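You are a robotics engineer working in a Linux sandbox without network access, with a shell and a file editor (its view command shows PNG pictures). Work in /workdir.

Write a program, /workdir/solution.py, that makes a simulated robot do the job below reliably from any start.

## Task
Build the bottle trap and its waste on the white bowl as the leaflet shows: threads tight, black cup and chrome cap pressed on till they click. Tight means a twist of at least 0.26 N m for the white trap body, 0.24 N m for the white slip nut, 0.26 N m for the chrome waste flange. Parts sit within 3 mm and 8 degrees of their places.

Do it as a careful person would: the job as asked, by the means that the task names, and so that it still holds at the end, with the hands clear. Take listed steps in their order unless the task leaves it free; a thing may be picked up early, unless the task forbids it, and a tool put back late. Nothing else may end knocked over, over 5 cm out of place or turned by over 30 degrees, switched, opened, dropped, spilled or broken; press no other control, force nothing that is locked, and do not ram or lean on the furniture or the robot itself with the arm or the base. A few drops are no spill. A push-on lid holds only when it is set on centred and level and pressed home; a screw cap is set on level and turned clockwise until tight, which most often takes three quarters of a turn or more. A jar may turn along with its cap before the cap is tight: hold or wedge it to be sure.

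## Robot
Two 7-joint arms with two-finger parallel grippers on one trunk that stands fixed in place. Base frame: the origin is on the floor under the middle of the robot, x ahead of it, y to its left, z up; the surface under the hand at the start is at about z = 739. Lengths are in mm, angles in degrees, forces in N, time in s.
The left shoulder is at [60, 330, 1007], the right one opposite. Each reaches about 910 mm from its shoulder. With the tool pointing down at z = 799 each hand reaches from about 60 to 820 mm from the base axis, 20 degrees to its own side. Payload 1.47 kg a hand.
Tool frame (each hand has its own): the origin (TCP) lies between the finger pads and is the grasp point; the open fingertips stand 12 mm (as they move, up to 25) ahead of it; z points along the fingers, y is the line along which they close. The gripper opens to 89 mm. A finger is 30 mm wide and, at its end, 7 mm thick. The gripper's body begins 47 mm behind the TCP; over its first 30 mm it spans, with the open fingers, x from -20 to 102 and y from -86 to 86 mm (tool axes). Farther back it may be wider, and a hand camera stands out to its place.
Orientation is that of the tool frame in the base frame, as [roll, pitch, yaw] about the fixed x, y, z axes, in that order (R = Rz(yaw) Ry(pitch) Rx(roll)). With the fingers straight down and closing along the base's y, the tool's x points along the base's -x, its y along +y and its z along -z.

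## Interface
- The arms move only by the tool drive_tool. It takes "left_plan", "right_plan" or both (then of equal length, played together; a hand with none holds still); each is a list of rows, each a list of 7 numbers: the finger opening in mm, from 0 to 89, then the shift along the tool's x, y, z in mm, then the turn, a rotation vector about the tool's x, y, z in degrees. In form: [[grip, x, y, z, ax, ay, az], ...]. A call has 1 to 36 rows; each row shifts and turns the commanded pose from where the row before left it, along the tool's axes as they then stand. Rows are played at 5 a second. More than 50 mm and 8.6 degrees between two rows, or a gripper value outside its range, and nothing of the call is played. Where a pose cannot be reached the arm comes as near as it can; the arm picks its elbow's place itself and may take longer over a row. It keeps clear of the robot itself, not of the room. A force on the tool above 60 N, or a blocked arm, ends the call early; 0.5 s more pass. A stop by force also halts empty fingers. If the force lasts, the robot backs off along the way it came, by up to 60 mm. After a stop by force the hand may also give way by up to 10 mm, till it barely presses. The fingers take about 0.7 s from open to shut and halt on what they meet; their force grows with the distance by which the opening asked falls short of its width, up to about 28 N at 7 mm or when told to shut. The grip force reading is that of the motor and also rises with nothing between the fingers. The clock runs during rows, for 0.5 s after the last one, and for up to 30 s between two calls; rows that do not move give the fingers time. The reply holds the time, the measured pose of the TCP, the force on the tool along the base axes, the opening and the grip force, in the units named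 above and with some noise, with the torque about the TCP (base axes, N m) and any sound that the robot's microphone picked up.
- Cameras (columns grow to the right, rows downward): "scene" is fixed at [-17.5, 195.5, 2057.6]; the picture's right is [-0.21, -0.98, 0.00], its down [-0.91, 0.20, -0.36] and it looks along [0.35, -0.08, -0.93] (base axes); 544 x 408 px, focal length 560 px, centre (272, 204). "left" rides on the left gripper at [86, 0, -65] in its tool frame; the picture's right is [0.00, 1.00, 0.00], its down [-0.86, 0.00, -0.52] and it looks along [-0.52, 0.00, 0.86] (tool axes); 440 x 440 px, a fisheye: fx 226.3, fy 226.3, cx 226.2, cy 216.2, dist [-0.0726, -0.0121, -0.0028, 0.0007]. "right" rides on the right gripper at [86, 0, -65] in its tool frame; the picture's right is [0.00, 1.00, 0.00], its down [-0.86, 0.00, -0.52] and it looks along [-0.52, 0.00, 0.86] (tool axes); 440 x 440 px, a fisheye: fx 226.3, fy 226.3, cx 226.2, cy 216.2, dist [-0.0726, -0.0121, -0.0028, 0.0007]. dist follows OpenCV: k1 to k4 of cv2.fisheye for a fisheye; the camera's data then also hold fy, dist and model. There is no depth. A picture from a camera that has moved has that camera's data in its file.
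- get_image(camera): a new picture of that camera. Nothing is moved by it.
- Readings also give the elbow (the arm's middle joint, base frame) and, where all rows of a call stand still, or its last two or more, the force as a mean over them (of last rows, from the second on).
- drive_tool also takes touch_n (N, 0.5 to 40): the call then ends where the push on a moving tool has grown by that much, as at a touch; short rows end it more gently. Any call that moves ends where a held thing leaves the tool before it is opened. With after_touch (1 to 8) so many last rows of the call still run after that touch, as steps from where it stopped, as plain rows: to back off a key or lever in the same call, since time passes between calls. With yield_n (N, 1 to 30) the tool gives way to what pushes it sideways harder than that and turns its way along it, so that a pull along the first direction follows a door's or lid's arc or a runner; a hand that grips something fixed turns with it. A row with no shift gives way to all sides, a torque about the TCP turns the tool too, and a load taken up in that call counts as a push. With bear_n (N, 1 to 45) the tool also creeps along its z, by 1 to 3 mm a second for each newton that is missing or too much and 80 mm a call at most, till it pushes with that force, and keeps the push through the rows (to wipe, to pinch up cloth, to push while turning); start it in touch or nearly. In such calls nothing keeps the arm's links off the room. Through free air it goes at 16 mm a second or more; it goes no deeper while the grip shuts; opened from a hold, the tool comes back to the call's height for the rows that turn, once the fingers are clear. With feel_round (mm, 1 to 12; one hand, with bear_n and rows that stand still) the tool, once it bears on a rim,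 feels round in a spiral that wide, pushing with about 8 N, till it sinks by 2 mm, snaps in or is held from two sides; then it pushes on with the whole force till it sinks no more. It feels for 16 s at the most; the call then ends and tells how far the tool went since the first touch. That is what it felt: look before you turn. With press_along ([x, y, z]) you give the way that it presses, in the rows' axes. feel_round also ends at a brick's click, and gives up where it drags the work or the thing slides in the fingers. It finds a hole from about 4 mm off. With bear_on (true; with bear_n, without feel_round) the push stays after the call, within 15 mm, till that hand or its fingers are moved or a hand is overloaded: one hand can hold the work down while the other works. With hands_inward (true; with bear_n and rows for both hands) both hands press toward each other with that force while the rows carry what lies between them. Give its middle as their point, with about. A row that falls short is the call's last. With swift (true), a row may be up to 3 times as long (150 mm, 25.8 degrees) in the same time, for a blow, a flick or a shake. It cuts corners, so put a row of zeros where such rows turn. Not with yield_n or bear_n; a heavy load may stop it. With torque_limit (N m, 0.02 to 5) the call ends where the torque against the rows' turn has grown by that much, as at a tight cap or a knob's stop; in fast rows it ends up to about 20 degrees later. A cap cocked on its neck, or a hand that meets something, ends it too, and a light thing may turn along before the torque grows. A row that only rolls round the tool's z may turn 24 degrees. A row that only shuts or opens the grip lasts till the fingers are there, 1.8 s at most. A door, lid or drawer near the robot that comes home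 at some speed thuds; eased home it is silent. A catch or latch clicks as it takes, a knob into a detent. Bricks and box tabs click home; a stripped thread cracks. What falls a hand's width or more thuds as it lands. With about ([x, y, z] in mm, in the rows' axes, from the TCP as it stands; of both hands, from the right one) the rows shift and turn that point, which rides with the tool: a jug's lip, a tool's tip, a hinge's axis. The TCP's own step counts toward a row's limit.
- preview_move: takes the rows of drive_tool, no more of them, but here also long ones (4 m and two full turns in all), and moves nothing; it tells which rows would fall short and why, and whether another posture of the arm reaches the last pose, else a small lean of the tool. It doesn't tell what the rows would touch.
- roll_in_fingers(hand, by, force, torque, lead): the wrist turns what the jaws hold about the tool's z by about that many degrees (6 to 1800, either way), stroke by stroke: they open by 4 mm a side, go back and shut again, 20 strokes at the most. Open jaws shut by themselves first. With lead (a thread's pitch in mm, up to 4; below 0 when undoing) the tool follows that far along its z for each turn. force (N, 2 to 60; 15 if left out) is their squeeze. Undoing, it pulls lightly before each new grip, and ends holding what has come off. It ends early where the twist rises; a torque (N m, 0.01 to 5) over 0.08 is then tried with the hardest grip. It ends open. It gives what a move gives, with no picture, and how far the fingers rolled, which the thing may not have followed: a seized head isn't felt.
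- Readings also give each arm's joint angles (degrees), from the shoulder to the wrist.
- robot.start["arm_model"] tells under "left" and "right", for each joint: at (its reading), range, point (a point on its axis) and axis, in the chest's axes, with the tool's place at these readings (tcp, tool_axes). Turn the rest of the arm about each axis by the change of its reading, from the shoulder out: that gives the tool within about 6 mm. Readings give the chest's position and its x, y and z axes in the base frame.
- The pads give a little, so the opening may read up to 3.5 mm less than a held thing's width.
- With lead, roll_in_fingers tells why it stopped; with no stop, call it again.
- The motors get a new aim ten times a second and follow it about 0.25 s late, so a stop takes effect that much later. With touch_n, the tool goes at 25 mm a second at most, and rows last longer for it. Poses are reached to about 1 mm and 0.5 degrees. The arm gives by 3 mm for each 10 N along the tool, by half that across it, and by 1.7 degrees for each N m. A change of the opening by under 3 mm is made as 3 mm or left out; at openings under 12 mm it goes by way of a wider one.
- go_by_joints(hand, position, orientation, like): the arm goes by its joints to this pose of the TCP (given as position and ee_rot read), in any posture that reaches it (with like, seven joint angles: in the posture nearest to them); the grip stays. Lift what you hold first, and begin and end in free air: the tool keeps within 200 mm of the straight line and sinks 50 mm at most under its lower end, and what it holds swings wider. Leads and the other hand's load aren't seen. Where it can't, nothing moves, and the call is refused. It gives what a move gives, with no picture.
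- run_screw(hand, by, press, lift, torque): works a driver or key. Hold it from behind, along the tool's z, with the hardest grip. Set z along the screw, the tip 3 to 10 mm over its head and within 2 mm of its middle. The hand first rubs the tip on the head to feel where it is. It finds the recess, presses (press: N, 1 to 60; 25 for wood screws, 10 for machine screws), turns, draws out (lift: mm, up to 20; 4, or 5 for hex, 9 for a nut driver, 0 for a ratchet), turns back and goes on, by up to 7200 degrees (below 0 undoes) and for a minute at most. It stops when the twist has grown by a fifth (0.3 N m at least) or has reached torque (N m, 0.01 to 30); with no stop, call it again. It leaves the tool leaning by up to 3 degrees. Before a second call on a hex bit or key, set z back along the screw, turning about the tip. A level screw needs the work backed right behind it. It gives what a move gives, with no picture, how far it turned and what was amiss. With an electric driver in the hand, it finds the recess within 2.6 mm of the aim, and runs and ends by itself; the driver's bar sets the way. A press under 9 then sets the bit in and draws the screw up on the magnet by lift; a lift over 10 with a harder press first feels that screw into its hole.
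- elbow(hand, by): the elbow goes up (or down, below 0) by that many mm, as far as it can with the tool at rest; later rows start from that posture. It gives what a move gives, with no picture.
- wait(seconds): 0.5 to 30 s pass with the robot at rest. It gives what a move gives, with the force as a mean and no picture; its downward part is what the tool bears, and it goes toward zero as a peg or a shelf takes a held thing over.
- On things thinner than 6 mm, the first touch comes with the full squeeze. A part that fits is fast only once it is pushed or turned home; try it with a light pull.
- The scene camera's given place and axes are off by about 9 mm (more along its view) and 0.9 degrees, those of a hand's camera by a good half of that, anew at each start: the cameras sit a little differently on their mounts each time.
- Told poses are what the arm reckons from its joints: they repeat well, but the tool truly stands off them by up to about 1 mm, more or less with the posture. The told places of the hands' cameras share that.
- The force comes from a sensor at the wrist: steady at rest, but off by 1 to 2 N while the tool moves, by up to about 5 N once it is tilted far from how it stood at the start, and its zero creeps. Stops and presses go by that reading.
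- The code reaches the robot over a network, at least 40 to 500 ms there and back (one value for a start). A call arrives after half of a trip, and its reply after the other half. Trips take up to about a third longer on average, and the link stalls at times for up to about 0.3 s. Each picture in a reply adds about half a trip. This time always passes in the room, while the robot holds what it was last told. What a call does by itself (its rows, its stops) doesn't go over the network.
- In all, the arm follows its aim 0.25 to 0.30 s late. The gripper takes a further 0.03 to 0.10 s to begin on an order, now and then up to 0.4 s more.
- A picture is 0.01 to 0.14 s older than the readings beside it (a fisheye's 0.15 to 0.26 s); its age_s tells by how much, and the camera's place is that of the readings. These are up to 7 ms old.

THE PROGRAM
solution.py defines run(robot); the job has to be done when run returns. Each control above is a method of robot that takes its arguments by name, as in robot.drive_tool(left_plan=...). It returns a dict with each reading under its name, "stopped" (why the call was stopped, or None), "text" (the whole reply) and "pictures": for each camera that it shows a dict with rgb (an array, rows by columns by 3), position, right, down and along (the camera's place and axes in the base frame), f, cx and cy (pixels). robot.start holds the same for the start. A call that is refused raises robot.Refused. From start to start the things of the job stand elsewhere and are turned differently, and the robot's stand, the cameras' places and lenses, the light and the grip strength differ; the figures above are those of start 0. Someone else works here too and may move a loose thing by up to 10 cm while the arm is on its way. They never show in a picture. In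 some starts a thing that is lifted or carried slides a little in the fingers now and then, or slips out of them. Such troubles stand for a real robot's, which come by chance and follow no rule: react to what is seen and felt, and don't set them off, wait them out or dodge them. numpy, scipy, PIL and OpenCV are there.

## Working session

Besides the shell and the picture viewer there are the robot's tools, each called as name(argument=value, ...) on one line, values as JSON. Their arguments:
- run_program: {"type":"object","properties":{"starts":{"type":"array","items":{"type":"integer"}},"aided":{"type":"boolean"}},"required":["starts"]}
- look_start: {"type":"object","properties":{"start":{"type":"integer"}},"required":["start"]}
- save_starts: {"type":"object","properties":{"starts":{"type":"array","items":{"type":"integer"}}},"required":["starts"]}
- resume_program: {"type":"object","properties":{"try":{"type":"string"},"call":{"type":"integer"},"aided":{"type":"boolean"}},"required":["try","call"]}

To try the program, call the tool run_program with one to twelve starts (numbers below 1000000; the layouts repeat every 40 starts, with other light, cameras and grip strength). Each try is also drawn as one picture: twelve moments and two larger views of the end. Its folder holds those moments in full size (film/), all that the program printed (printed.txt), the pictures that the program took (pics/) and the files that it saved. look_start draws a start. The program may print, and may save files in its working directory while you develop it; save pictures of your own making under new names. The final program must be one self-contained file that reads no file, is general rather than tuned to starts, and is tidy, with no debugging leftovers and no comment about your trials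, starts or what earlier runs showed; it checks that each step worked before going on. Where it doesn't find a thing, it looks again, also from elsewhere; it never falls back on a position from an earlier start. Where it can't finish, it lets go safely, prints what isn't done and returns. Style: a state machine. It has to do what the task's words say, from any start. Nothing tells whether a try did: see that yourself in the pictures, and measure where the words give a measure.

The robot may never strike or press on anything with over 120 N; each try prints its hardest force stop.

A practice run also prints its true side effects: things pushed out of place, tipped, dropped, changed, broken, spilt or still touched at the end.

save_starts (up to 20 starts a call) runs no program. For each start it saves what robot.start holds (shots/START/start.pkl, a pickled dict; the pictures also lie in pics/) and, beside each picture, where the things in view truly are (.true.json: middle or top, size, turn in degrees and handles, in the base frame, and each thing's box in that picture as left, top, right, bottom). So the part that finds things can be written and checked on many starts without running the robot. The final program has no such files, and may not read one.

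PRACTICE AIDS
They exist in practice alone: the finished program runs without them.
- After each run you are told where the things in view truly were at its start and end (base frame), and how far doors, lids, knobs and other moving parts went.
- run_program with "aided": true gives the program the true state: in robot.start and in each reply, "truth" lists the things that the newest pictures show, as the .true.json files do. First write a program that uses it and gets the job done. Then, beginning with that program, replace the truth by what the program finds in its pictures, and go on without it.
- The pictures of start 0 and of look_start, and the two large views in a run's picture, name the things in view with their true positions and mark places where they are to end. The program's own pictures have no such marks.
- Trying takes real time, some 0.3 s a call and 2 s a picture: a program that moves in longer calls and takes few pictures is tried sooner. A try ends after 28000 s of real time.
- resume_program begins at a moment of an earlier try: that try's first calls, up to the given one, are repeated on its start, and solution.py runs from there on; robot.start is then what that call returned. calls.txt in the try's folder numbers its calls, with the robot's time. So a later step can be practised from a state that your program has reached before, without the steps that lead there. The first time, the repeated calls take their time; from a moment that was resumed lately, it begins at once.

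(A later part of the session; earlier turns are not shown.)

```bash
cd /workdir && cat src/f_arm.py
```

```text
# -------------------------------------------------------------------- arms

class Setback(Exception):
    """A step didn't work out."""


class Link:
    """The robot's controls, with their latest readings and the number of clicks heard."""

    def __init__(self, robot):
        self.robot, self.readings, self.clicks = robot, robot.start, 0

    def call(self, control, **arguments):
        try:
            reply = getattr(self.robot, control)(**arguments)
        except self.robot.Refused as refusal:
            raise Setback(f"{control} was refused: {refusal}") from refusal
        if "left_position" in reply:
            self.readings = reply
        self.clicks += any(line.startswith("heard") and ("snap" in line or "click" in line)
                           for line in reply["text"].splitlines())
        return reply


class Kinematics:
    """An arm's joints, for postures with the elbow up."""

    STIFFNESS = np.array([1.5, 1.5, 1.0, 1.0, 1.0, 0.8, 0.8]) * 1e6

    def __init__(self, model, chest):
        self.rest = np.array(model["at"])
        self.low, self.high = np.array(model["range"]).T
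        self.points = apply(chest, model["point"])
        self.axes = unit(model["axis"]) @ chest[:3, :3].T
        axes = Rotation.from_matrix(np.transpose(model["tool_axes"])).as_matrix()
        self.tool = chest @ pose(model["tcp"], axes)
        self.shoulder = self.points[0]

    def forward(self, joints):
        """The tool's pose, and each joint's place and axis."""
        rotation, shift, points, axes = np.eye(3), np.zeros(3), [], []
        for point, axis, angle in zip(self.points, self.axes, joints - self.rest):
            points.append(rotation @ point + shift)
            axes.append(rotation @ axis)
            rotation = rotation @ turn(axis * angle)
            shift = points[-1] - rotation @ point
        return pose(shift, rotation) @ self.tool, np.array(points), np.array(axes)

    def give(self, joints, force):
        """The shift and the turn by which the tool yields to a force."""
        tool, points, axes = self.forward(joints)
        levers, along = tool[:3, 3] - points, tool[:3, 2]
        bends = axes * (np.sum(np.cross(levers, force) * axes, axis=1) / self.STIFFNESS)[:, None]
        shift = np.cross(bends, levers).sum(axis=0) + 0.15 * (force + along * (force @ along))
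        return shift, np.degrees(bends.sum(axis=0))

    def strain(self, joints):
        """How awkward a posture is; infinite near a joint's limit, at full stretch or close to the trunk."""
        wrist = self.forward(joints)[1][5] - self.shoulder
        spare = np.minimum(joints - self.low, self.high - joints).min()
        if spare < 12 or norm(wrist) > 638 or norm(wrist[:2]) < 225 or wrist[0] < 150:
            return np.inf
        excesses = [(norm(wrist) - 560) / 50, (300 - norm(wrist[:2])) / 50, (220 - wrist[0]) / 50,
                    abs(joints[4]) / 80, (25 - abs(joints[5])) / 20, (abs(joints[5]) - 100) / 30, abs(joints[6]) / 140]
        return np.sum(np.maximum(excesses, 0) ** 2)

    def solve(self, target, seed=None):
        """Joint angles for a pose, near a seed if there is one; or None."""
        wrist, sense = apply(target, -247 * Z) - self.shoulder, np.sign(self.axes[0, 2])
        if norm(wrist) > 755:
            return None
        roll = wrap(heading(swing(target[:3, 2], -Z) @ target[:3, 0]) - heading(wrist))
        joints = np.array([sense * heading(wrist), 20, 0, 90, 0, 70, -sense * roll] if seed is None else seed)
        free = [0, 1, 3, 4, 5, 6]
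        for _ in range(25):
            tool, points, axes = self.forward(joints)
            error = np.r_[(target[:3, 3] - tool[:3, 3]) / 5, turn_vector(target @ inverse(tool))]
            if norm(error) < 0.05:
                if seed is None:
                    flipped = joints * [1, 1, 1, 1, 1, -1, 1] + [0, 0, 0, 0, 180, 0, 180]
                    joints = min(wrap(joints), wrap(flipped), key=self.strain)
                return joints if self.strain(joints) < np.inf else None
            slopes = np.hstack([np.cross(axes, tool[:3, 3] - points) * np.radians(1) / 5, axes])[free]
            step = np.linalg.solve(slopes @ slopes.T + 1e-3 * np.eye(6), slopes @ error)
            joints[free] += step * min(1, 25 / np.abs(step).max())
            joints[3] = max(joints[3], 35)
        return None


class Arm:
    """One arm: its readings, the pose that it was last told, what it carries, and its camera."""

    def __init__(self, link, name):
        self.link, self.name = link, name
        start = link.robot.start
        chest = pose(start["chest position"], np.transpose(start["chest axes"]))
        self.kinematics = Kinematics(start["arm_model"][name], chest)
        self.calibration = Calibration()
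        self.side = np.sign(self.kinematics.shoulder[1])
        self.home = pose(self.kinematics.shoulder + [300, 110 * self.side, 80], turn(Z * (180 + 20 * self.side)) @ DOWN)
        self.aim, self.grip = self.tool, 89.0
        self.load, self.retreat = None, None

    def read(self, what):
        return np.array(self.link.readings[f"{self.name}_{what}"], float)

    @property
    def told_tool(self):
        return pose(self.read("position"), Rotation.from_euler("xyz", self.read("ee_rot"), degrees=True).as_matrix())

    @property
    def tool(self):
        return shifted(self.told_tool, self.calibration.offset)

    @property
    def joints(self):
        return self.read("joint angles")

    @property
    def gap(self):
        return float(self.read("finger_gap"))

    def outward(self, point):
        return unit((point - self.kinematics.shoulder) * [1, 1, 0])

    def _ending(self, reply):
        """How a move ended: "done", "felt" at the touch or twist asked for, or "lost" as a thing left the tool."""
        stopped = reply["stopped"] or ""
        short = apart(self.aim, self.tool)[0] if "out of reach" in reply["text"] else 0
        if stopped or short:
            self.aim = self.tool
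        if "left the tool" in stopped:
            return "lost"
        if "asked" in stopped:
            return "felt"
        if stopped or short > 20:
            raise Setback(f"the {self.name} arm didn't get there: {stopped or 'out of reach'}")
        return "done"

    def play(self, poses, **guard):
        """Plays one row for each pose, and tells how that ended."""
        for start in range(0, len(poses), 36):
            rows = []
            for target in poses[start:start + 36]:
                step = inverse(self.aim) @ target
                shift, twist = step[:3, 3].round(1), turn_vector(step).round(1)
                rows.append([float(value) for value in (self.grip, *shift, *twist)])
                self.aim = self.aim @ pose(shift, turn(twist))
            ending = self._ending(self.link.call("drive_tool", **{f"{self.name}_plan": rows}, **guard))
            if ending != "done":
                return ending
        return "done"

    def move(self, target, step=30.0, **guard):
        """Moves straight to a pose; tells if the guard ended the move."""
        for _ in range(3):
            distance, angle = apart(self.aim, target)
            count = int(max(distance / step, angle / 8.2)) + 1
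            ending = self.play([between(self.aim, target, (row + 1) / count) for row in range(count)], **guard)
            if ending != "lost":
                return ending == "felt"
        raise Setback(f"the {self.name} arm is stopped again and again")

    def feel(self, target, step=3.0):
        """Moves slowly toward a pose; tells if it touched something on the way."""
        return self.move(target, step, touch_n=4)

    def roll(self, angle):
        count = int(abs(angle) / 23) + 1
        self.play([self.aim @ pose(rotation=turn(Z * angle * (row + 1) / count)) for row in range(count)])

    def back_out(self):
        """Draws the arm back from its work, the way it came."""
        if self.retreat is not None:
            (place, direction), self.retreat = self.retreat, None
            distance = (place - self.aim[:3, 3]) @ direction
            if distance > 1:
                self.move(shifted(self.aim, distance * direction), 14)

    def swing_to(self, target, joints):
        angles = Rotation.from_matrix(target[:3, :3]).as_euler("xyz", degrees=True)
        for _ in range(3):
            reply = self.link.call("go_by_joints", hand=self.name, orientation=angles.tolist(), like=joints.tolist(),
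                                   position=(target[:3, 3] - self.calibration.offset).tolist())
            self.aim = target
            if self._ending(reply) != "lost":
                return
        raise Setback(f"the {self.name} arm is stopped again and again")

    def loaded(self, target, push):
        """The aim that keeps the tool at a pose while it pushes down."""
        shift, bend = self.kinematics.give(self.joints, Z * push)
        return pose(target[:3, 3] - shift, turn(-bend) @ target[:3, :3])

        if opening != self.grip:
            self.grip = opening
            self.move(self.aim)

    def settle(self):
        """Lets the unloaded arm come to rest; later moves are reckoned from where it then stands."""
        self.link.call("wait", seconds=0.5)
        self.aim = self.tool

    def look(self):
        self.settle()
        picture = self.link.call("get_image", camera=self.name)["pictures"][self.name]
        return View(picture, self.told_tool, self.gap, self.calibration)
```

```bash
cd /workdir && cat src/g_plan.py src/h_wrench.py
```

```text
# ---------------------------------------------------------------- planning

TABLE = 739.0
STAND_OFF = 48.0
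AZIMUTHS = range(0, 360, 15)


@dataclass
class Load:
    """A part in the fingers, with its pose in the tool's frame."""
    part: Part
    hold: Hold
    lean: float
    in_tool: np.ndarray


class Bench:
    """What is known of the work place."""

    def __init__(self):
        self.kit = make_kit()
        self.stack = self.kit[:1]
        self.level = TABLE + BOARD_THICKNESS
        self.board, self.half_size = np.eye(4), np.full(2, np.inf)
        self.leaflet = np.zeros((1, 3))

    @property
    def loose(self):
        return self.kit[len(self.stack):]

    @property
    def highest(self):
        return max(self.stack, key=lambda part: part.home + part.shape.height)

    def on_stack(self, height, yaw=0.0):
        """The pose on the stack's axis at a height above the board."""
        return pose([*self.highest.pose[:2, 3], self.level + height], turn(Z * yaw))

    def floor(self, points):
        """The height of the board or the table under some points."""
        on_board = np.all(np.abs(apply(inverse(self.board), points)[..., :2]) < self.half_size, axis=-1)
        return self.level - BOARD_THICKNESS * ~on_board

    def free_spots(self, part, near):
        """Places on the board with room for a part, the best first."""
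        reach = self.half_size - 55
        spots = apply(self.board, np.mgrid[-reach[0]:reach[0]:15, -reach[1]:reach[1] - 30:15, 0:1].reshape(3, -1).T)
        others = [other.skin for other in self.kit if other.pose is not None and other is not part]
        room = cKDTree(np.concatenate(others)[:, :2]).query(spots[:, :2])[0]
        merit = (np.minimum(room, 80) + np.minimum(norm(spots - self.on_stack(0)[:3, 3]), 170)
                 - 0.05 * norm(spots - near) - 0.1 * np.abs(spots[:, 0] - 480))
        chosen = []
        for spot in spots[np.argsort(-merit)]:
            if len(chosen) < 4 and all(norm(spot - other) > 50 for other in chosen):
                chosen.append(spot)
        return chosen


class Room:
    """The free space for one arm, with the fingers at some openings.

    The fingers and the load may touch the parts that are worked on.
    """

    def __init__(self, bench, arm, gaps, work=(), gone=(), other=None):
        self.bench, self.arm = bench, arm
        self.boxes = np.concatenate([hand_boxes(gap) for gap in gaps])
        self.is_finger = self.boxes[:, 1, 2] > 0
        self.corners = np.array([list(itertools.product(*box.T)) for box in self.boxes])
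        self.load = apply(arm.load.in_tool, arm.load.part.shape.skin[::3]) if arm.load else np.empty((0, 3))
        placed = [part for part in bench.kit if part.pose is not None and part not in gone]
        self.work = np.concatenate([np.empty((0, 3))] + [part.skin for part in placed if part in work])
        things = [bench.leaflet] + [part.skin for part in placed if part not in work]
        if other is not None:
            shares = np.mgrid[0:1:5j, 0:1:5j, 0:1:6j].reshape(3, -1).T
            things += [apply(other.tool, low + shares * (high - low)) for low, high in hand_boxes(other.gap)]
        self.things = cKDTree(np.concatenate(things))

    @staticmethod
    def _distance(boxes, points):
        points = points[np.all((points > boxes.min(axis=(0, 1)) - 30) & (points < boxes.max(axis=(0, 1)) + 30), axis=1)]
        outside = np.maximum(np.maximum(boxes[:, :1] - points, points - boxes[:, 1:]), 0)
        return np.sqrt(np.einsum("ijk,ijk->ij", outside, outside).min(initial=900))

    def clearance(self, tool, joints):
        """How far arm, hand and load keep from everything; no more than 30 mm is told."""
        places = self.arm.kinematics.forward(joints)[1]
        limbs = np.vstack([apply(tool, np.outer([-190, -220, -250], Z)), np.linspace(places[6], places[5], 4)[1:],
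                           np.linspace(places[5], places[3], 9)[1:]])
        radii = np.where(np.arange(len(limbs)) < 3, 46, 62)
        corners, load = apply(tool, self.corners), apply(tool, self.load)
        heights = (corners[..., 2] - self.bench.floor(corners)).min(axis=1)
        return min(self._distance(self.boxes, apply(inverse(tool), self.things.data)),
                   8 * self._distance(self.boxes[~self.is_finger], apply(inverse(tool), self.work)),
                   np.where(self.is_finger, 30 * (heights + 0.5), heights).min(),
                   np.min(np.minimum(self.things.query(limbs)[0], limbs[:, 2] - self.bench.level) - radii),
                   self.things.query(load, distance_upper_bound=30)[0].min(initial=30))

    def headroom(self, tool):
        """How far hand and load are above the tallest of the loose parts."""
        points = apply(tool, np.vstack([*self.corners, self.load]))
        return points[:, 2].min() - self.bench.level - TALLEST

    def cost(self, tool, way_out=np.zeros(3)):
        """How bad it is to work at a pose that is reached and left along a shift; infinite if it can't be done."""
        joints, strain, clearance = None, 0, np.inf
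        for share in np.linspace(0, 1, int(norm(way_out) / 40 + 1.9)):
            there = shifted(tool, share * way_out)
            joints = self.arm.kinematics.solve(there, joints)
            if joints is None or (clearance := min(clearance, self.clearance(there, joints))) < 3:
                return np.inf
            strain = max(strain, self.arm.kinematics.strain(joints))
        return strain + (max(0, 25 - clearance) / 10) ** 2 + np.abs(joints - self.arm.joints).max() / 300

    def exits(self, tool, joints):
        """Places in free air that straight moves join to a pose: the distance, the pose and the joints of each."""
        least = min(self.clearance(tool, joints) - 2, 8)
        back = -self.arm.outward(tool[:3, 3])
        overhead = tool[:3, 3] + 80 * Z
        away = unit((overhead - self.things.data[self.things.query(overhead)[1]]) * [1, 1, 0])
        found = []
        for detour, direction in enumerate(unit([Z, Z + back, Z + away, -tool[:3, 2], back])):
            posture, wanted = joints, 20 * bool(detour)
            for distance in range(0, 321, 20):
                there = shifted(tool, distance * direction)
                posture = self.arm.kinematics.solve(there, posture) if distance else joints
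                if posture is None or (clearance := self.clearance(there, posture)) < least:
                    break
                if distance >= wanted and clearance > 18 and self.headroom(there) > 10:
                    found.append((distance + 15 * detour, there, posture))
                    wanted = distance + 60
        return found

    def can_swing(self, start, end, margin, headroom):
        """If the way from one posture to another is clear, with all joints turning steadily."""
        forward = self.arm.kinematics.forward
        a, b = forward(start)[0][:3, 3], forward(end)[0][:3, 3]
        count = int(norm(a - b) / 20 + np.abs(end - start).max() / 10) + 2
        for share in sorted(np.linspace(0, 1, count + 1), key=lambda share: abs(share - 0.5)):
            joints = start + share * (end - start)
            tool = forward(joints)[0]
            if (norm(tool[:3, 3] - a - share * (b - a)) > 180 or tool[2, 3] < min(a[2], b[2]) - 40
                    or self.headroom(tool) < headroom or self.clearance(tool, joints) < margin):
                return False
        return True


class Pilot:
    """Takes the arms to their places and to viewpoints, round everything that is known."""

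    def __init__(self, link, bench):
        self.bench = bench
        self.arms = [Arm(link, name) for name in HANDS]
        self.random, self.variety = np.random.default_rng(0), 0.0

    def other(self, arm):
        return self.arms[arm is self.arms[0]]

    def nearer(self, point):
        return min(self.arms, key=lambda arm: norm(point - arm.kinematics.shoulder))

    def best(self, room, poses, way_out=lambda tool: np.zeros(3)):
        """The least cost among some poses, and that pose. After a setback, chance has a say."""
        return min(((room.cost(tool, way_out(tool)) + self.variety * self.random.random(), tool) for tool in poses),
                   key=first, default=(np.inf, None))

    def choose(self, purpose, *arguments):
        cost, tool = self.best(*arguments)
        if cost == np.inf:
            raise Setback(f"there is no way to {purpose}")
        return tool

    def go(self, arm, target, opening=None, alone=True):
        """Takes an arm to a pose in free air, where it arrives with some opening."""
        if alone:
            self.park(self.other(arm))
        arm.back_out()
        gaps = arm.gap, arm.gap if opening is None else opening
        leaving, both, arriving = (Room(self.bench, arm, some, other=self.other(arm))
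                                   for some in (gaps[:1], gaps, gaps[1:]))
        goal = arm.kinematics.solve(target)
        if goal is None:
            raise Setback(f"the {arm.name} arm doesn't reach there")
        if apart(arm.tool, target)[0] < 160 and both.can_swing(arm.joints, goal, 12, -TALLEST):
            stops = [(target, goal)]
        else:
            (way_up, _), *stops = self._route(both, leaving.exits(arm.aim, arm.joints), arriving.exits(target, goal))
            if apart(arm.aim, way_up)[0] > 1:
                arm.move(way_up)
        arm.set_grip(arm.grip if opening is None else opening)
        for there, joints in stops:
            if np.abs(joints - arm.joints).max() > 3:
                arm.swing_to(there, joints)
        if max(apart(arm.aim, target)) > 0.3:
            arm.move(target, 16)

    @staticmethod
    def _route(room, starts, ends):
        """Poses and postures from one of some places to one of others, by way of the arm's home if need be."""
        home = 0, room.arm.home, room.arm.kinematics.solve(room.arm.home)
        clear = {}

        def is_clear(a, b):
            if (id(a), id(b)) not in clear:
                clear[id(a), id(b)] = room.can_swing(a[2], b[2], 15, 0)
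            return clear[id(a), id(b)]

        pairs = sorted(itertools.product(starts, ends), key=lambda pair: pair[0][0] + pair[1][0])
        for route in pairs + [(start, home, end) for start, end in pairs]:
            if all(map(is_clear, route, route[1:])):
                return [stop[1:] for stop in route]
        raise Setback(f"there is no clear way for the {room.arm.name} arm")

    def approach(self, arm, tool, way_out, opening=None, alone=True):
        """Takes an arm to a stand-off from its work, to which it will also draw back."""
        self.go(arm, shifted(tool, way_out), opening, alone)
        arm.retreat = tool[:3, 3] + way_out, unit(way_out)

    def park(self, arm):
        if apart(arm.tool, arm.home)[0] > 20:
            self.go(arm, arm.home, alone=False)

    def look_at(self, arm, point, distance, views=()):
        """A view of a point from about some distance before the TCP, from another side than the views so far."""
        outward = arm.outward(point)
        room, options = Room(self.bench, arm, [arm.gap]), []
        for further, lean in itertools.product((0, 50, 110, 180), (0, 15, -15, 30, 45, 60)):
            penalty = further / 50 + abs(lean) / 25
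            if penalty < min(options, key=first, default=[np.inf])[0]:
                rotations = [turn(np.cross(outward, Z) * lean) @ turn(Z * yaw) @ DOWN for yaw in AZIMUTHS[::2]]
                poses = [pose(point - rotation[:, 2] * (distance + further), rotation) for rotation in rotations]
                wanted = 75 * np.arctan2(CAMERA[0], distance + further - CAMERA[2])
                cost, tool = self.best(room, [tool for tool in poses if all(
                    angle_between(apply(tool, CAMERA) - point, view.eye - point) > wanted for view in views)])
                options.append((cost + penalty, tool))
        cost, tool = min(options, key=first)
        if cost == np.inf:
            raise Setback("there is no viewpoint within reach")
        self.go(arm, tool)
        return arm.look()

    def look_down(self, arm, eyes):
        """Views straight down, from as near to each of some places as the camera gets."""
        views = []
        for eye in eyes:
            room, outward = Room(self.bench, arm, [0]), arm.outward(eye)
            rotations = [turn(Z * (heading(outward) + 180 + yaw)) @ DOWN @ turn(Y * lean)
                         for yaw, lean in ((0, 31), (0, 15), (50, 20), (-50, 20), (140, 15), (-140, 15))]
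            for shift in (0, 60 * outward, -60 * outward, 80 * Z, -130 * outward, 130 * outward):
                cost, tool = self.best(room, [pose(eye + shift - rotation @ CAMERA, rotation) for rotation in rotations])
                if cost < 4:
                    self.go(arm, tool, 0)
                    views.append(arm.look())
                    break
        return views


# ---------------------------------------------------------------- screwing

class Wrench:
    """An arm that turns a part about the stack's axis, stroke by stroke. Angles count clockwise."""

    def __init__(self, pilot, part):
        self.part, self.hold, self.axis = part, part.twist, pilot.bench.on_stack(0)
        self.arm = pilot.nearer(self.axis[:3, 3])
        self.room = Room(pilot.bench, self.arm, [self.hold.clear], [part, *pilot.bench.stack])
        self.way_out = pilot.bench.way_over(part, self.hold)
        self.lean, self.low, self.high = max(map(self._span, self.hold.leans), key=lambda span: span[2] - span[1])
        if self.high - self.low < 35:
            raise Setback(f"there is no room to turn the {part.name}")
        self.azimuth, self.push, self.zero = self.high, None, 0.0

    def _span(self, lean):
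        """A lean, with the lowest and the highest azimuth between which the hand can turn at it."""
        middle = heading(-self.arm.outward(self.axis[:3, 3]))
        seat = shifted(self.axis, Z * self.part.home)

        def possible(azimuth):
            return self.room.cost(seat @ self.hold.tool(azimuth, lean), self.way_out) < 12

        ends = [[middle, *itertools.takewhile(possible, middle + sense * np.arange(0, 80 if lean else 145, 8))][-1]
                for sense in (-1, 1)]
        return lean, *ends

    def place(self, ahead=0.0):
        """The tool's pose now, or some degrees further on."""
        height = np.interp(self.part.turned + ahead, [0, THREAD_TURN], [self.part.rest, self.part.home])
        return shifted(self.axis, Z * height) @ self.hold.tool(self.azimuth - ahead, self.lean)

    def twist(self):
        """The torque about the axis, in N m."""
        lever = (self.arm.tool[:3, 3] - self.axis[:3, 3]) / 1000
        return (self.arm.read("wrist_torque") + np.cross(lever, self.arm.read("contact_force")))[2] - self.zero

    def descend(self):
        """Lowers the open fingers round the part."""
        for _ in range(2):
            self.arm.feel(self.place(), 4)
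            if apart(self.arm.tool, self.place())[0] < 3.5:
                return
        raise Setback(f"the fingers don't get round the {self.part.name}")

    def release(self):
        if self.push is not None:
            self._bear(0)
            self.arm.set_grip(self.hold.clear)
            self.push = None

    def go_round(self, azimuth):
        """Takes the open hand round the part to an azimuth."""
        self.release()
        angle = self.azimuth - azimuth
        if abs(angle) > 0.5 and self.lean:
            self.arm.play([self.place(step) for step in self._steps(angle, 8)])
        elif abs(angle) > 0.5:
            self.arm.roll(angle)
        self.azimuth = azimuth

    @staticmethod
    def _steps(angle, rate):
        return np.linspace(0, angle, int(abs(angle) / rate + 1.999))[1:]

    def _bear(self, push):
        """Grips the part and bears down on it with some force."""
        if self.push is None:
            self.zero += self.twist()
            self.arm.set_grip(0)
            self.push = 0
            if abs(self.arm.gap - self.hold.width) > 4:
                raise Setback(f"the fingers have missed the {self.part.name}")
        if push != self.push:
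            self.arm.move(self.arm.loaded(self.place(), push), 4)
            self.push = push

    def turn(self, angle, push=0, rate=8.0, **guard):
        """Turns the part while bearing down on it; tells if the guard ended that."""
        while abs(angle) > 1:
            start, end = (self.high, self.low)[::int(np.sign(angle))]
            if (self.azimuth - end) * np.sign(angle) < min(abs(angle), 30):
                self.go_round(start)
            self._bear(push)
            stroke = min(angle, self.azimuth - end, key=abs)
            ending = self.arm.play([self.arm.loaded(self.place(step), push) for step in self._steps(stroke, rate)],
                                   **guard)
            if ending != "done":
                stroke = stroke / 2 + wrap(self.azimuth - heading(self.arm.tool[:3, 1]) + 90 - stroke / 2)
                self.push = 0
            angle, self.azimuth = angle - stroke, self.azimuth - stroke
            self.part.turned = max(self.part.turned + stroke, 0)
            self.part.pose = turned(self.part.pose, turn(-Z * stroke), self.axis[:3, 3])
            if ending == "felt":
                return True
        return False

    def run_on(self, push, beyond):
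        """Screws the part on, slowly near the thread's end, till the twist rises or some way beyond that end."""
        if not self.turn(max(THREAD_TURN - 60 - self.part.turned, 0), push, torque_limit=0.13):
            self.turn(max(THREAD_TURN - self.part.turned, 0) + beyond, push, 2.5, torque_limit=0.1)

    def nip(self, push, steps):
        """Tightens in small steps till the twist is ample or the fingers slip; tells if the part is tight."""
        twists = []
        for _ in range(steps):
            self.turn(2.0 if twists and twists[-1] > 0.12 else 4.0, push)
            twists.append(self.twist())
            if twists[-1] > self.part.torque + 0.15 or max(twists[:-8], default=0) > self.part.torque + 0.04:
                break
        return max(twists) > self.part.torque + 0.03
```

```bash
cd /workdir && cat src/i_build.py
```

```text
# ------------------------------------------------------- the state machine

HOVER = 16.0
MOST_SETBACKS = 8
PECKS = [radius * turn(Z * 360 * number / count)[:, 0]
         for radius, count in ((0, 2), (0.9, 5), (1.8, 9), (2.8, 12)) for number in range(count)]


class State(Enum):
    CALIBRATE = auto()
    SURVEY = auto()
    CHOOSE = auto()
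    LOCATE = auto()
    GRASP = auto()
    SET_DOWN = auto()
    SET_ON = auto()
    PRESS = auto()
    SCREW = auto()
    CHECK = auto()
    INSPECT = auto()
    RECOVER = auto()
    FINISH = auto()


class Builder:
    """Each state has a method of its name, which returns the next state or raises a Setback."""

    def __init__(self, robot):
        self.link, self.bench = Link(robot), Bench()
        self.pilot = Pilot(self.link, self.bench)
        self.bowl, _, self.body, _, _, self.nut, self.cup, *_ = self.bench.kit
        self.arm, self.part, self.views, self.destination = self.pilot.arms[0], None, [], []
        self.setbacks, self.surveys, self.is_on_stack = 0, 0, False

    def run(self):
        state = State.CALIBRATE
        while state is not None:
            try:
                state = getattr(self, state.name.lower())()
            except Setback as setback:
                print(f"{state.name}: {setback}")
                self.setbacks += 1
                self.pilot.variety = 0.5 * self.setbacks
                state = State.RECOVER if self.setbacks < MOST_SETBACKS else State.FINISH

    # Getting to know the work place

    def calibrate(self):
        """Finds the bowl, calibrates both arms on it, then finds the board and the leaflet."""
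        self.bowl.pose = None
        for arm in self.pilot.arms:
            arm.calibration = Calibration()
            arm.swing_to(arm.home, arm.kinematics.solve(arm.home))
        views = [view for arm in self.pilot.arms for view in self.calibrate_arm(arm)]
        self.bench.board, self.bench.half_size = find_board(views, self.bowl.pose[:3, 3])
        self.bench.leaflet = find_leaflet(views, self.bench.board, self.bench.half_size)
        return State.SURVEY

    def calibrate_arm(self, arm):
        """Looks at the bowl from all sides and touches its rim; returns two views of the whole table."""
        known, overviews, views, feet = self.bowl.pose, [], [], []
        for sideways in (300, 100):
            place = [430 + 40 * (self.setbacks % 3), (sideways - 50 * (self.setbacks % 2)) * arm.side, TABLE + 310]
            tool = pose(place, turn(Z * 180) @ DOWN @ turn(Y * 31))
            arm.swing_to(tool, arm.kinematics.solve(tool))
            arm.set_grip(0)
            overviews.append(arm.look())
        arm.calibration.white = np.percentile(overviews[-1].rgb, 85, axis=(0, 1))
        foot = self.spot_bowl(overviews, np.array([550, 0, self.bench.level]), (230, 230))
        for distance in (130, 80, 80, 80):
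            self.bowl.pose, self.bench.level = pose(foot), foot[2]
            views.append(self.pilot.look_at(arm, foot + Z * self.bowl.shape.height, distance, views[-2:]))
            arm.calibration.mount = np.eye(4)
            feet.append(self.spot_bowl(views[-1:], foot, (35, 35)))
            foot = guess_mount(views, feet)
        _, foot = fit_mount(self.bowl, views + overviews, foot, 9)
        self.bowl.pose, self.bench.level = pose(foot), foot[2]
        error = Z * self.press_home(self.bowl, [arm], 22)
        arm.calibration.mount = shifted(arm.calibration.mount, error @ views[0].told[:3, :3])
        score, foot = fit_mount(self.bowl, views + overviews, foot + error, 0)
        if score < 0.5:
            raise Setback(f"the {arm.name} camera's views of the bowl don't agree")
        self.bowl.pose = pose(foot) if known is None else known
        self.bench.level = self.bowl.pose[2, 3]
        arm.calibration.offset = self.bowl.pose[:3, 3] - foot
        arm.settle()
        self.pilot.park(arm)
        return overviews

    def spot_bowl(self, views, centre, reach):
        foot = find_bowl(self.bowl, views, centre, reach)
        if foot is None:
            raise Setback("the bowl isn't to be seen")
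        return foot

    def survey(self):
        """Looks over the board for all loose parts; when that is repeated, also farther round it."""
        length, width = self.bench.half_size
        places = [(0.2, -0.5), (0.2, 0.5), (0.62, 0.5), (0.62, -0.5), (1.05, -0.5), (1.05, 0.5)]
        if self.surveys:
            places += [(1.5, 0.7), (1.5, -0.7), (0.9, -1.2), (0.3, -1.2), (0.9, 1.3), (1.4, 1.6), (1.9, 0)]
        views = []
        for arm in (self.arm, self.pilot.other(self.arm)):
            eyes = [(-arm.side * x * length, y * width, 240 + 20 * (self.surveys % 3)) for x, y in places]
            views += self.pilot.look_down(arm, apply(self.bench.board, eyes))
        reach = np.array([width + 110, length + 150]) + 250 * bool(self.surveys)
        found = find_parts(self.bench.loose, views, self.bench.board[:3, 3], reach, [self.bowl.middle])
        for part, where in found.items():
            part.pose = where
        self.surveys += 1
        missing = [part for part in self.bench.loose if part.pose is None]
        if missing and (self.surveys == 1 or missing[0] is self.bench.loose[0]):
            raise Setback(f"the {missing[0].name} isn't to be seen")
        return State.CHOOSE

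    def choose(self):
        """Takes the leaflet's next part, or first one that stands where the body's outlet will sweep."""
        if not self.bench.loose:
            return State.FINISH
        self.part, self.is_on_stack = self.bench.loose[0], False
        if self.part.pose is None:
            return State.SURVEY
        if self.part is self.body:
            self.part = next(filter(self.is_in_the_way, self.bench.loose[1:]), self.body)
        return State.LOCATE

    def is_in_the_way(self, part):
        if part.pose is None:
            return False
        skin = part.skin - self.bowl.pose[:3, 3]
        return np.any((skin[:, 2] > 52) & (norm(skin[:, :2]) < 68))

    # Fetching a part

    def look_round(self, point, distance):
        views = [self.pilot.look_at(self.arm, point, distance)]
        return views + [self.pilot.look_at(self.arm, point, distance, views)]

    def locate(self):
        """Looks at the part from close by; if it has gone, searches round there."""
        part, level = self.part, self.bench.level
        self.arm = self.plan_grasp()[1]
        self.views = self.look_round(part.middle, 65 + part.shape.extent)
        score, where = refine(part, self.views, part.pose, level)
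        if score > 0.6 and self.is_at(part, where, self.views[-1]):
            part.pose = where
            return State.GRASP
        taken = [other.middle for other in self.bench.kit if other is not part and other.pose is not None]
        for views in (self.views, self.views[-1:]):
            found = find_parts([part], views, np.array([*part.middle[:2], level]), (130, 130), taken)
            if found and self.is_at(part, found[part], self.views[-1]):
                moved = apart(found[part], part.pose)[0] > 25 or len(views) == 1
                part.pose = found[part]
                if moved:
                    raise Setback(f"the {part.name} has moved")
                return State.GRASP
        part.pose = None
        raise Setback(f"the {part.name} has gone")

    @staticmethod
    def is_at(part, where, view):
        score, seen = rated_fit(part, [view], where, (1.5, 1.5, 0, 0, 0, 0), 3)
        return score > SURE and apart(seen, where)[0] < 3

    def destinations(self):
        """Where the part may go next, the best first: the state that takes it there, its poses and the way out."""
        part = self.part
        if part is self.bench.loose[0]:
            yield (State.SET_ON, [self.bench.on_stack(part.rest, yaw) for yaw in AZIMUTHS],
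                   Z * max(part.entry + HOVER - part.rest, 35))
        spots = self.bench.free_spots(part, part.middle)
        for tilt in sorted(tilt for tilt in part.tilts if tilt == 0 or 40 < tilt < tilt_of(part.pose) - 40):
            yield State.SET_DOWN, self.resting_places(spots, tilt), Z * STAND_OFF

    def resting_places(self, spots, tilt):
        attitudes = [self.part.shape.resting(turn(Y * angle)) for angle in {tilt, -tilt}]
        return [pose(spot, turn(Z * yaw)) @ attitude for spot in spots for yaw in AZIMUTHS[::2] for attitude in attitudes]

    def way_up(self):
        if self.is_on_stack:
            return Z * max(STAND_OFF, self.bench.level + self.part.entry + HOVER - self.part.pose[2, 3])
        return STAND_OFF * (self.part.pose[:3, 2] if tilt_of(self.part.pose) < 30 else Z)

    def plan_grasp(self):
        """A grasp that suits both where the part lies and where it goes: that destination, the arm and its load."""
        part, level_enough = self.part, 0.14 + 0.3 * self.part.pose[2, 2] ** 2
        work = [part, *self.bench.stack]
        for destination in self.destinations():
            state, places, way_out = destination
            least, plan = np.inf, None
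            ways = [(hold, lean) for hold in part.holds for lean in hold.leans]
            for (rank, (hold, lean)), arm in itertools.product(enumerate(ways), self.pilot.arms):
                penalty = 0.3 * rank * part.pose[2, 2] ** 2 + 0.4 * (arm is not self.arm)
                tools = [tool for tool in (part.pose @ hold.tool(azimuth, lean) for azimuth in AZIMUTHS)
                         if penalty < least and tool[2, 2] < -0.3 and abs(tool[2, 1]) < level_enough]
                gaps = hold.clear, hold.width
                cost, tool = self.pilot.best(Room(self.bench, arm, gaps, work if self.is_on_stack else [part]),
                                             tools, self.way_up())
                if penalty + cost < least:
                    room = Room(self.bench, arm, gaps, work if state is State.SET_ON else (), [part])
                    cost += penalty + self.pilot.best(room, places @ hold.tool(0, lean), way_out)[0]
                    if cost < least:
                        least, plan = cost, (destination, arm, Load(part, hold, lean, inverse(tool) @ part.pose))
            if plan:
                return plan
        raise Setback(f"there is no way to take the {part.name}")

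    def grasp(self):
        """Makes sure that the part is still there, takes it and lifts it."""
        self.destination, arm, load = self.plan_grasp()
        self.arm, part, hold, way_up = arm, self.part, load.hold, self.way_up()
        self.pilot.approach(arm, part.pose @ inverse(load.in_tool), way_up, hold.clear)
        view = arm.look()
        if not self.is_on_stack:
            if not self.is_at(part, part.pose, view):
                raise Setback(f"the {part.name} has moved")
            where = refine(part, [*self.views, view], part.pose, self.bench.level)[1]
            part.pose = pose(where[:3, 3], swing(part.pose[:3, 2], where[:3, 2]) @ part.pose[:3, :3])
        tool = part.pose @ inverse(load.in_tool)
        if arm.feel(tool, 5) and arm.feel(tool) and apart(arm.tool, tool)[0] > 3.5:
            raise Setback(f"the fingers met something on their way to the {part.name}")
        arm.set_grip(hold.grip)
        load.in_tool = inverse(arm.tool) @ part.pose
        load.in_tool[1, 3] -= apply(load.in_tool, Z * hold.height)[1]
        if not arm.has(hold):
            arm.set_grip(hold.clear)
            raise Setback(f"the fingers have missed the {part.name}")
        arm.load, self.is_on_stack, self.link.clicks = load, False, 0
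        arm.back_out()
        self.see_load(arm.look())
        return self.destination[0]

    def see_load(self, view):
        """Measures how the part sits in the fingers."""
        arm, part, load = self.arm, self.part, self.arm.load
        guess, closing = arm.tool @ load.in_tool, arm.tool[:3, 1]
        across = unit(np.cross(closing, Z))
        axes = np.column_stack([across, closing, np.cross(across, closing)])
        score, where = rated_fit(part, [view], guess, (1, 0.3, 0.4, 0.3, 1.5, 0.3), 4, axes=axes)
        for reach in (7, 14):
            slid_score, slid = rated_fit(part, [view], guess, (6, 0.5, 6, 1, 10, 1), reach, axes=axes)
            if slid_score > score + 0.08:
                score, where = slid_score, slid
        if score < 0.8 * SURE or not arm.has(load.hold):
            if load.hold.grip or not arm.has(load.hold):
                arm.load = None
            raise Setback(f"the {part.name} has slipped")
        load.in_tool = inverse(arm.tool) @ where

    def carry(self, lift=None):
        """Takes the load to above its destination; returns the tool's pose down there."""
        (state, places, way_out), arm, load = self.destination, self.arm, self.arm.load
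        room = Room(self.bench, arm, (load.hold.clear, load.hold.width), self.bench.stack * (state is State.SET_ON))
        tool = self.pilot.choose(f"put down the {self.part.name}", room, places @ load.hold.tool(0, load.lean), way_out)
        self.pilot.approach(arm, tool, way_out if lift is None else Z * lift)
        arm.retreat = tool[:3, 3] + way_out, Z
        return tool

    def let_go(self):
        arm, load = self.arm, self.arm.load
        self.part.pose, arm.load = arm.tool @ load.in_tool, None
        arm.set_grip(load.hold.clear)
        arm.back_out()

    def set_down(self):
        """Puts the part on a free spot of the board, to take it anew from there."""
        arm, load = self.arm, self.arm.load
        place = self.carry() @ inverse(load.hold.tool(0, load.lean))
        held = arm.aim @ load.in_tool
        tool = pose(place[:3, 3], swing(held[:3, 2], place[:3, 2]) @ held[:3, :3]) @ inverse(load.in_tool)
        arm.move(shifted(tool, Z * 22), 14)
        for _ in range(2):
            if not arm.feel(shifted(tool, -Z * 4)) or arm.tool[2, 3] < tool[2, 3] + 4:
                self.let_go()
                return State.CHOOSE
        raise Setback(f"something is under the {self.part.name}")

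    # Building it in

    def set_on(self):
        """Lines the part up with the stack by sight, lowers it by touch and lets go."""
        arm, part, load, support = self.arm, self.part, self.arm.load, self.bench.highest
        self.carry(part.entry + HOVER - part.rest)
        for _ in range(3):
            view = arm.look()
            self.see_load(view)
            held = arm.tool @ load.in_tool
            score, seen = fit_pose(support.shape, [view], support.pose, (0.7, 0.7, 0.3, 0, 0, 0), 4,
                                   [(part.shape, held), *self.hiders(support)])
            if score > SURE:
                support.pose[:2, 3] = seen[:2, 3]
            lined_up = pose(self.bench.on_stack(part.entry + HOVER)[:3, 3], upright(held))
            if max(apart(held, lined_up)) < 2.5:
                break
            arm.move(lined_up @ inverse(load.in_tool), 10)
        arm.move(shifted(lined_up, Z * (4 - HOVER)) @ inverse(load.in_tool), 6)
        self.lower()
        if part.press and part.home < part.rest:
            arm.bear(14)
            arm.bear(0)
        self.is_on_stack, part.turned = True, 0.0
        self.let_go()
        return State.PRESS if part.press else State.SCREW

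    def lower(self):
        """Lowers the load to its rest; where it catches, pecks round that place."""
        arm, part = self.arm, self.part
        centre, lowest, misses = arm.aim, np.inf, 0
        floor = self.bench.level + arm.aim[2, 3] - (arm.aim @ arm.load.in_tool)[2, 3]
        while misses < len(PECKS):
            x, y, _ = centre[:3, 3] + PECKS[misses]
            if misses > 1:
                arm.play([shifted(arm.aim, Z * 2), pose([x, y, arm.aim[2, 3] + 2], centre[:3, :3])])
            arm.feel(pose([x, y, floor + part.rest - 3], centre[:3, :3]))
            height = arm.tool[2, 3] - floor
            if height < part.rest + (1.3 if misses < 6 else 3.0):
                return
            if height < lowest - 2.5:
                centre, lowest, misses = pose([x, y, 0], centre[:3, :3]), height, 0
            misses += 1
        raise Setback(f"the {part.name} doesn't go on")

    def hiders(self, part):
        return [(other.shape, other.pose) for other in self.bench.stack if other is not part]

    def press(self):
        """Presses the part home with the fingertips."""
        part = self.part
        height = self.press_home(part, self.pilot.arms, 4)
        if not -2 < height - part.home < (1.0 if part.clicks and not self.link.clicks else 2.0):
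            raise Setback(f"the {part.name} stands {height - part.home:.1f} mm off its place")
        return State.CHECK

    def press_home(self, part, arms, beyond):
        """Presses on a part, harder and harder till it is home; returns its height above the board."""
        hold, way_out = part.press, self.bench.way_over(part, part.press)
        tools = [self.bench.on_stack(part.home) @ hold.tool(azimuth, lean) for lean in hold.leans for azimuth in AZIMUTHS]
        plans = []
        for arm, rank in itertools.product(arms, range(len(hold.leans))):
            penalty = rank + (arm is not self.arm)
            if penalty < min(plans, key=first, default=[np.inf])[0]:
                room = Room(self.bench, arm, [hold.clear], [part, *self.bench.stack])
                cost, tool = self.pilot.best(room, tools[rank * len(AZIMUTHS):][:len(AZIMUTHS)], way_out)
                plans.append((cost + penalty, arm, tool))
        cost, arm, tool = min(plans, key=first)
        if cost == np.inf:
            raise Setback(f"there is no way to press on the {part.name}")
        self.arm = arm
        self.pilot.approach(arm, tool, way_out, hold.clear)
        arm.settle()
        arm.move(pose([*tool[:2, 3], arm.aim[2, 3] - 5], tool[:3, :3]))
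        for force in part.forces:
            for _ in range(6):
                if arm.read("contact_force")[2] < 4 and not arm.feel(shifted(tool, -Z * beyond)):
                    raise Setback(f"the fingers didn't meet the {part.name}")
                if arm.bear(force, tool) > 0.6 * force:
                    break
            excess = arm.tool[2, 3] + PAD_GIVE * arm.read("contact_force")[2] - tool[2, 3]
            if force > part.forces[0] and excess < 0.8 and (self.link.clicks or not part.clicks):
                break
        arm.bear(0, tool)
        arm.back_out()
        return part.home + excess

    def screw(self):
        """Screws the part tight, with the bowl pressed to the board or the other hand holding against."""
        wrench = Wrench(self.pilot, self.part)
        self.arm, helper = wrench.arm, self.pilot.other(wrench.arm)
        self.pilot.approach(wrench.arm, wrench.place(), wrench.way_out, wrench.hold.clear)
        try:
            if self.part is self.body:
                self.screw_body(wrench, helper)
            else:
                self.screw_held(wrench, helper)
        finally:
            wrench.release()
            self.stop_holding(helper)
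        return State.CHECK

    def screw_body(self, wrench, helper):
        """The thread starts where the outlet will end as in the leaflet. The barrel takes the final twist."""
        wrench.descend()
        if not self.body.turned:
            wrench.turn(-(-self.outlet_past(heading(self.bench.board[:3, 0]) + THREAD_TURN) % 360), 26)
        wrench.run_on(22, 15)
        wrench.hold = BODY_BARREL
        wrench.push = None
        wrench.hold = self.body.twist
        return helper

    def outlet_past(self, direction):
        """How far the outlet has to turn clockwise to point in a direction."""
        return (heading(self.body.pose[:3, 0]) - direction) % 360
```

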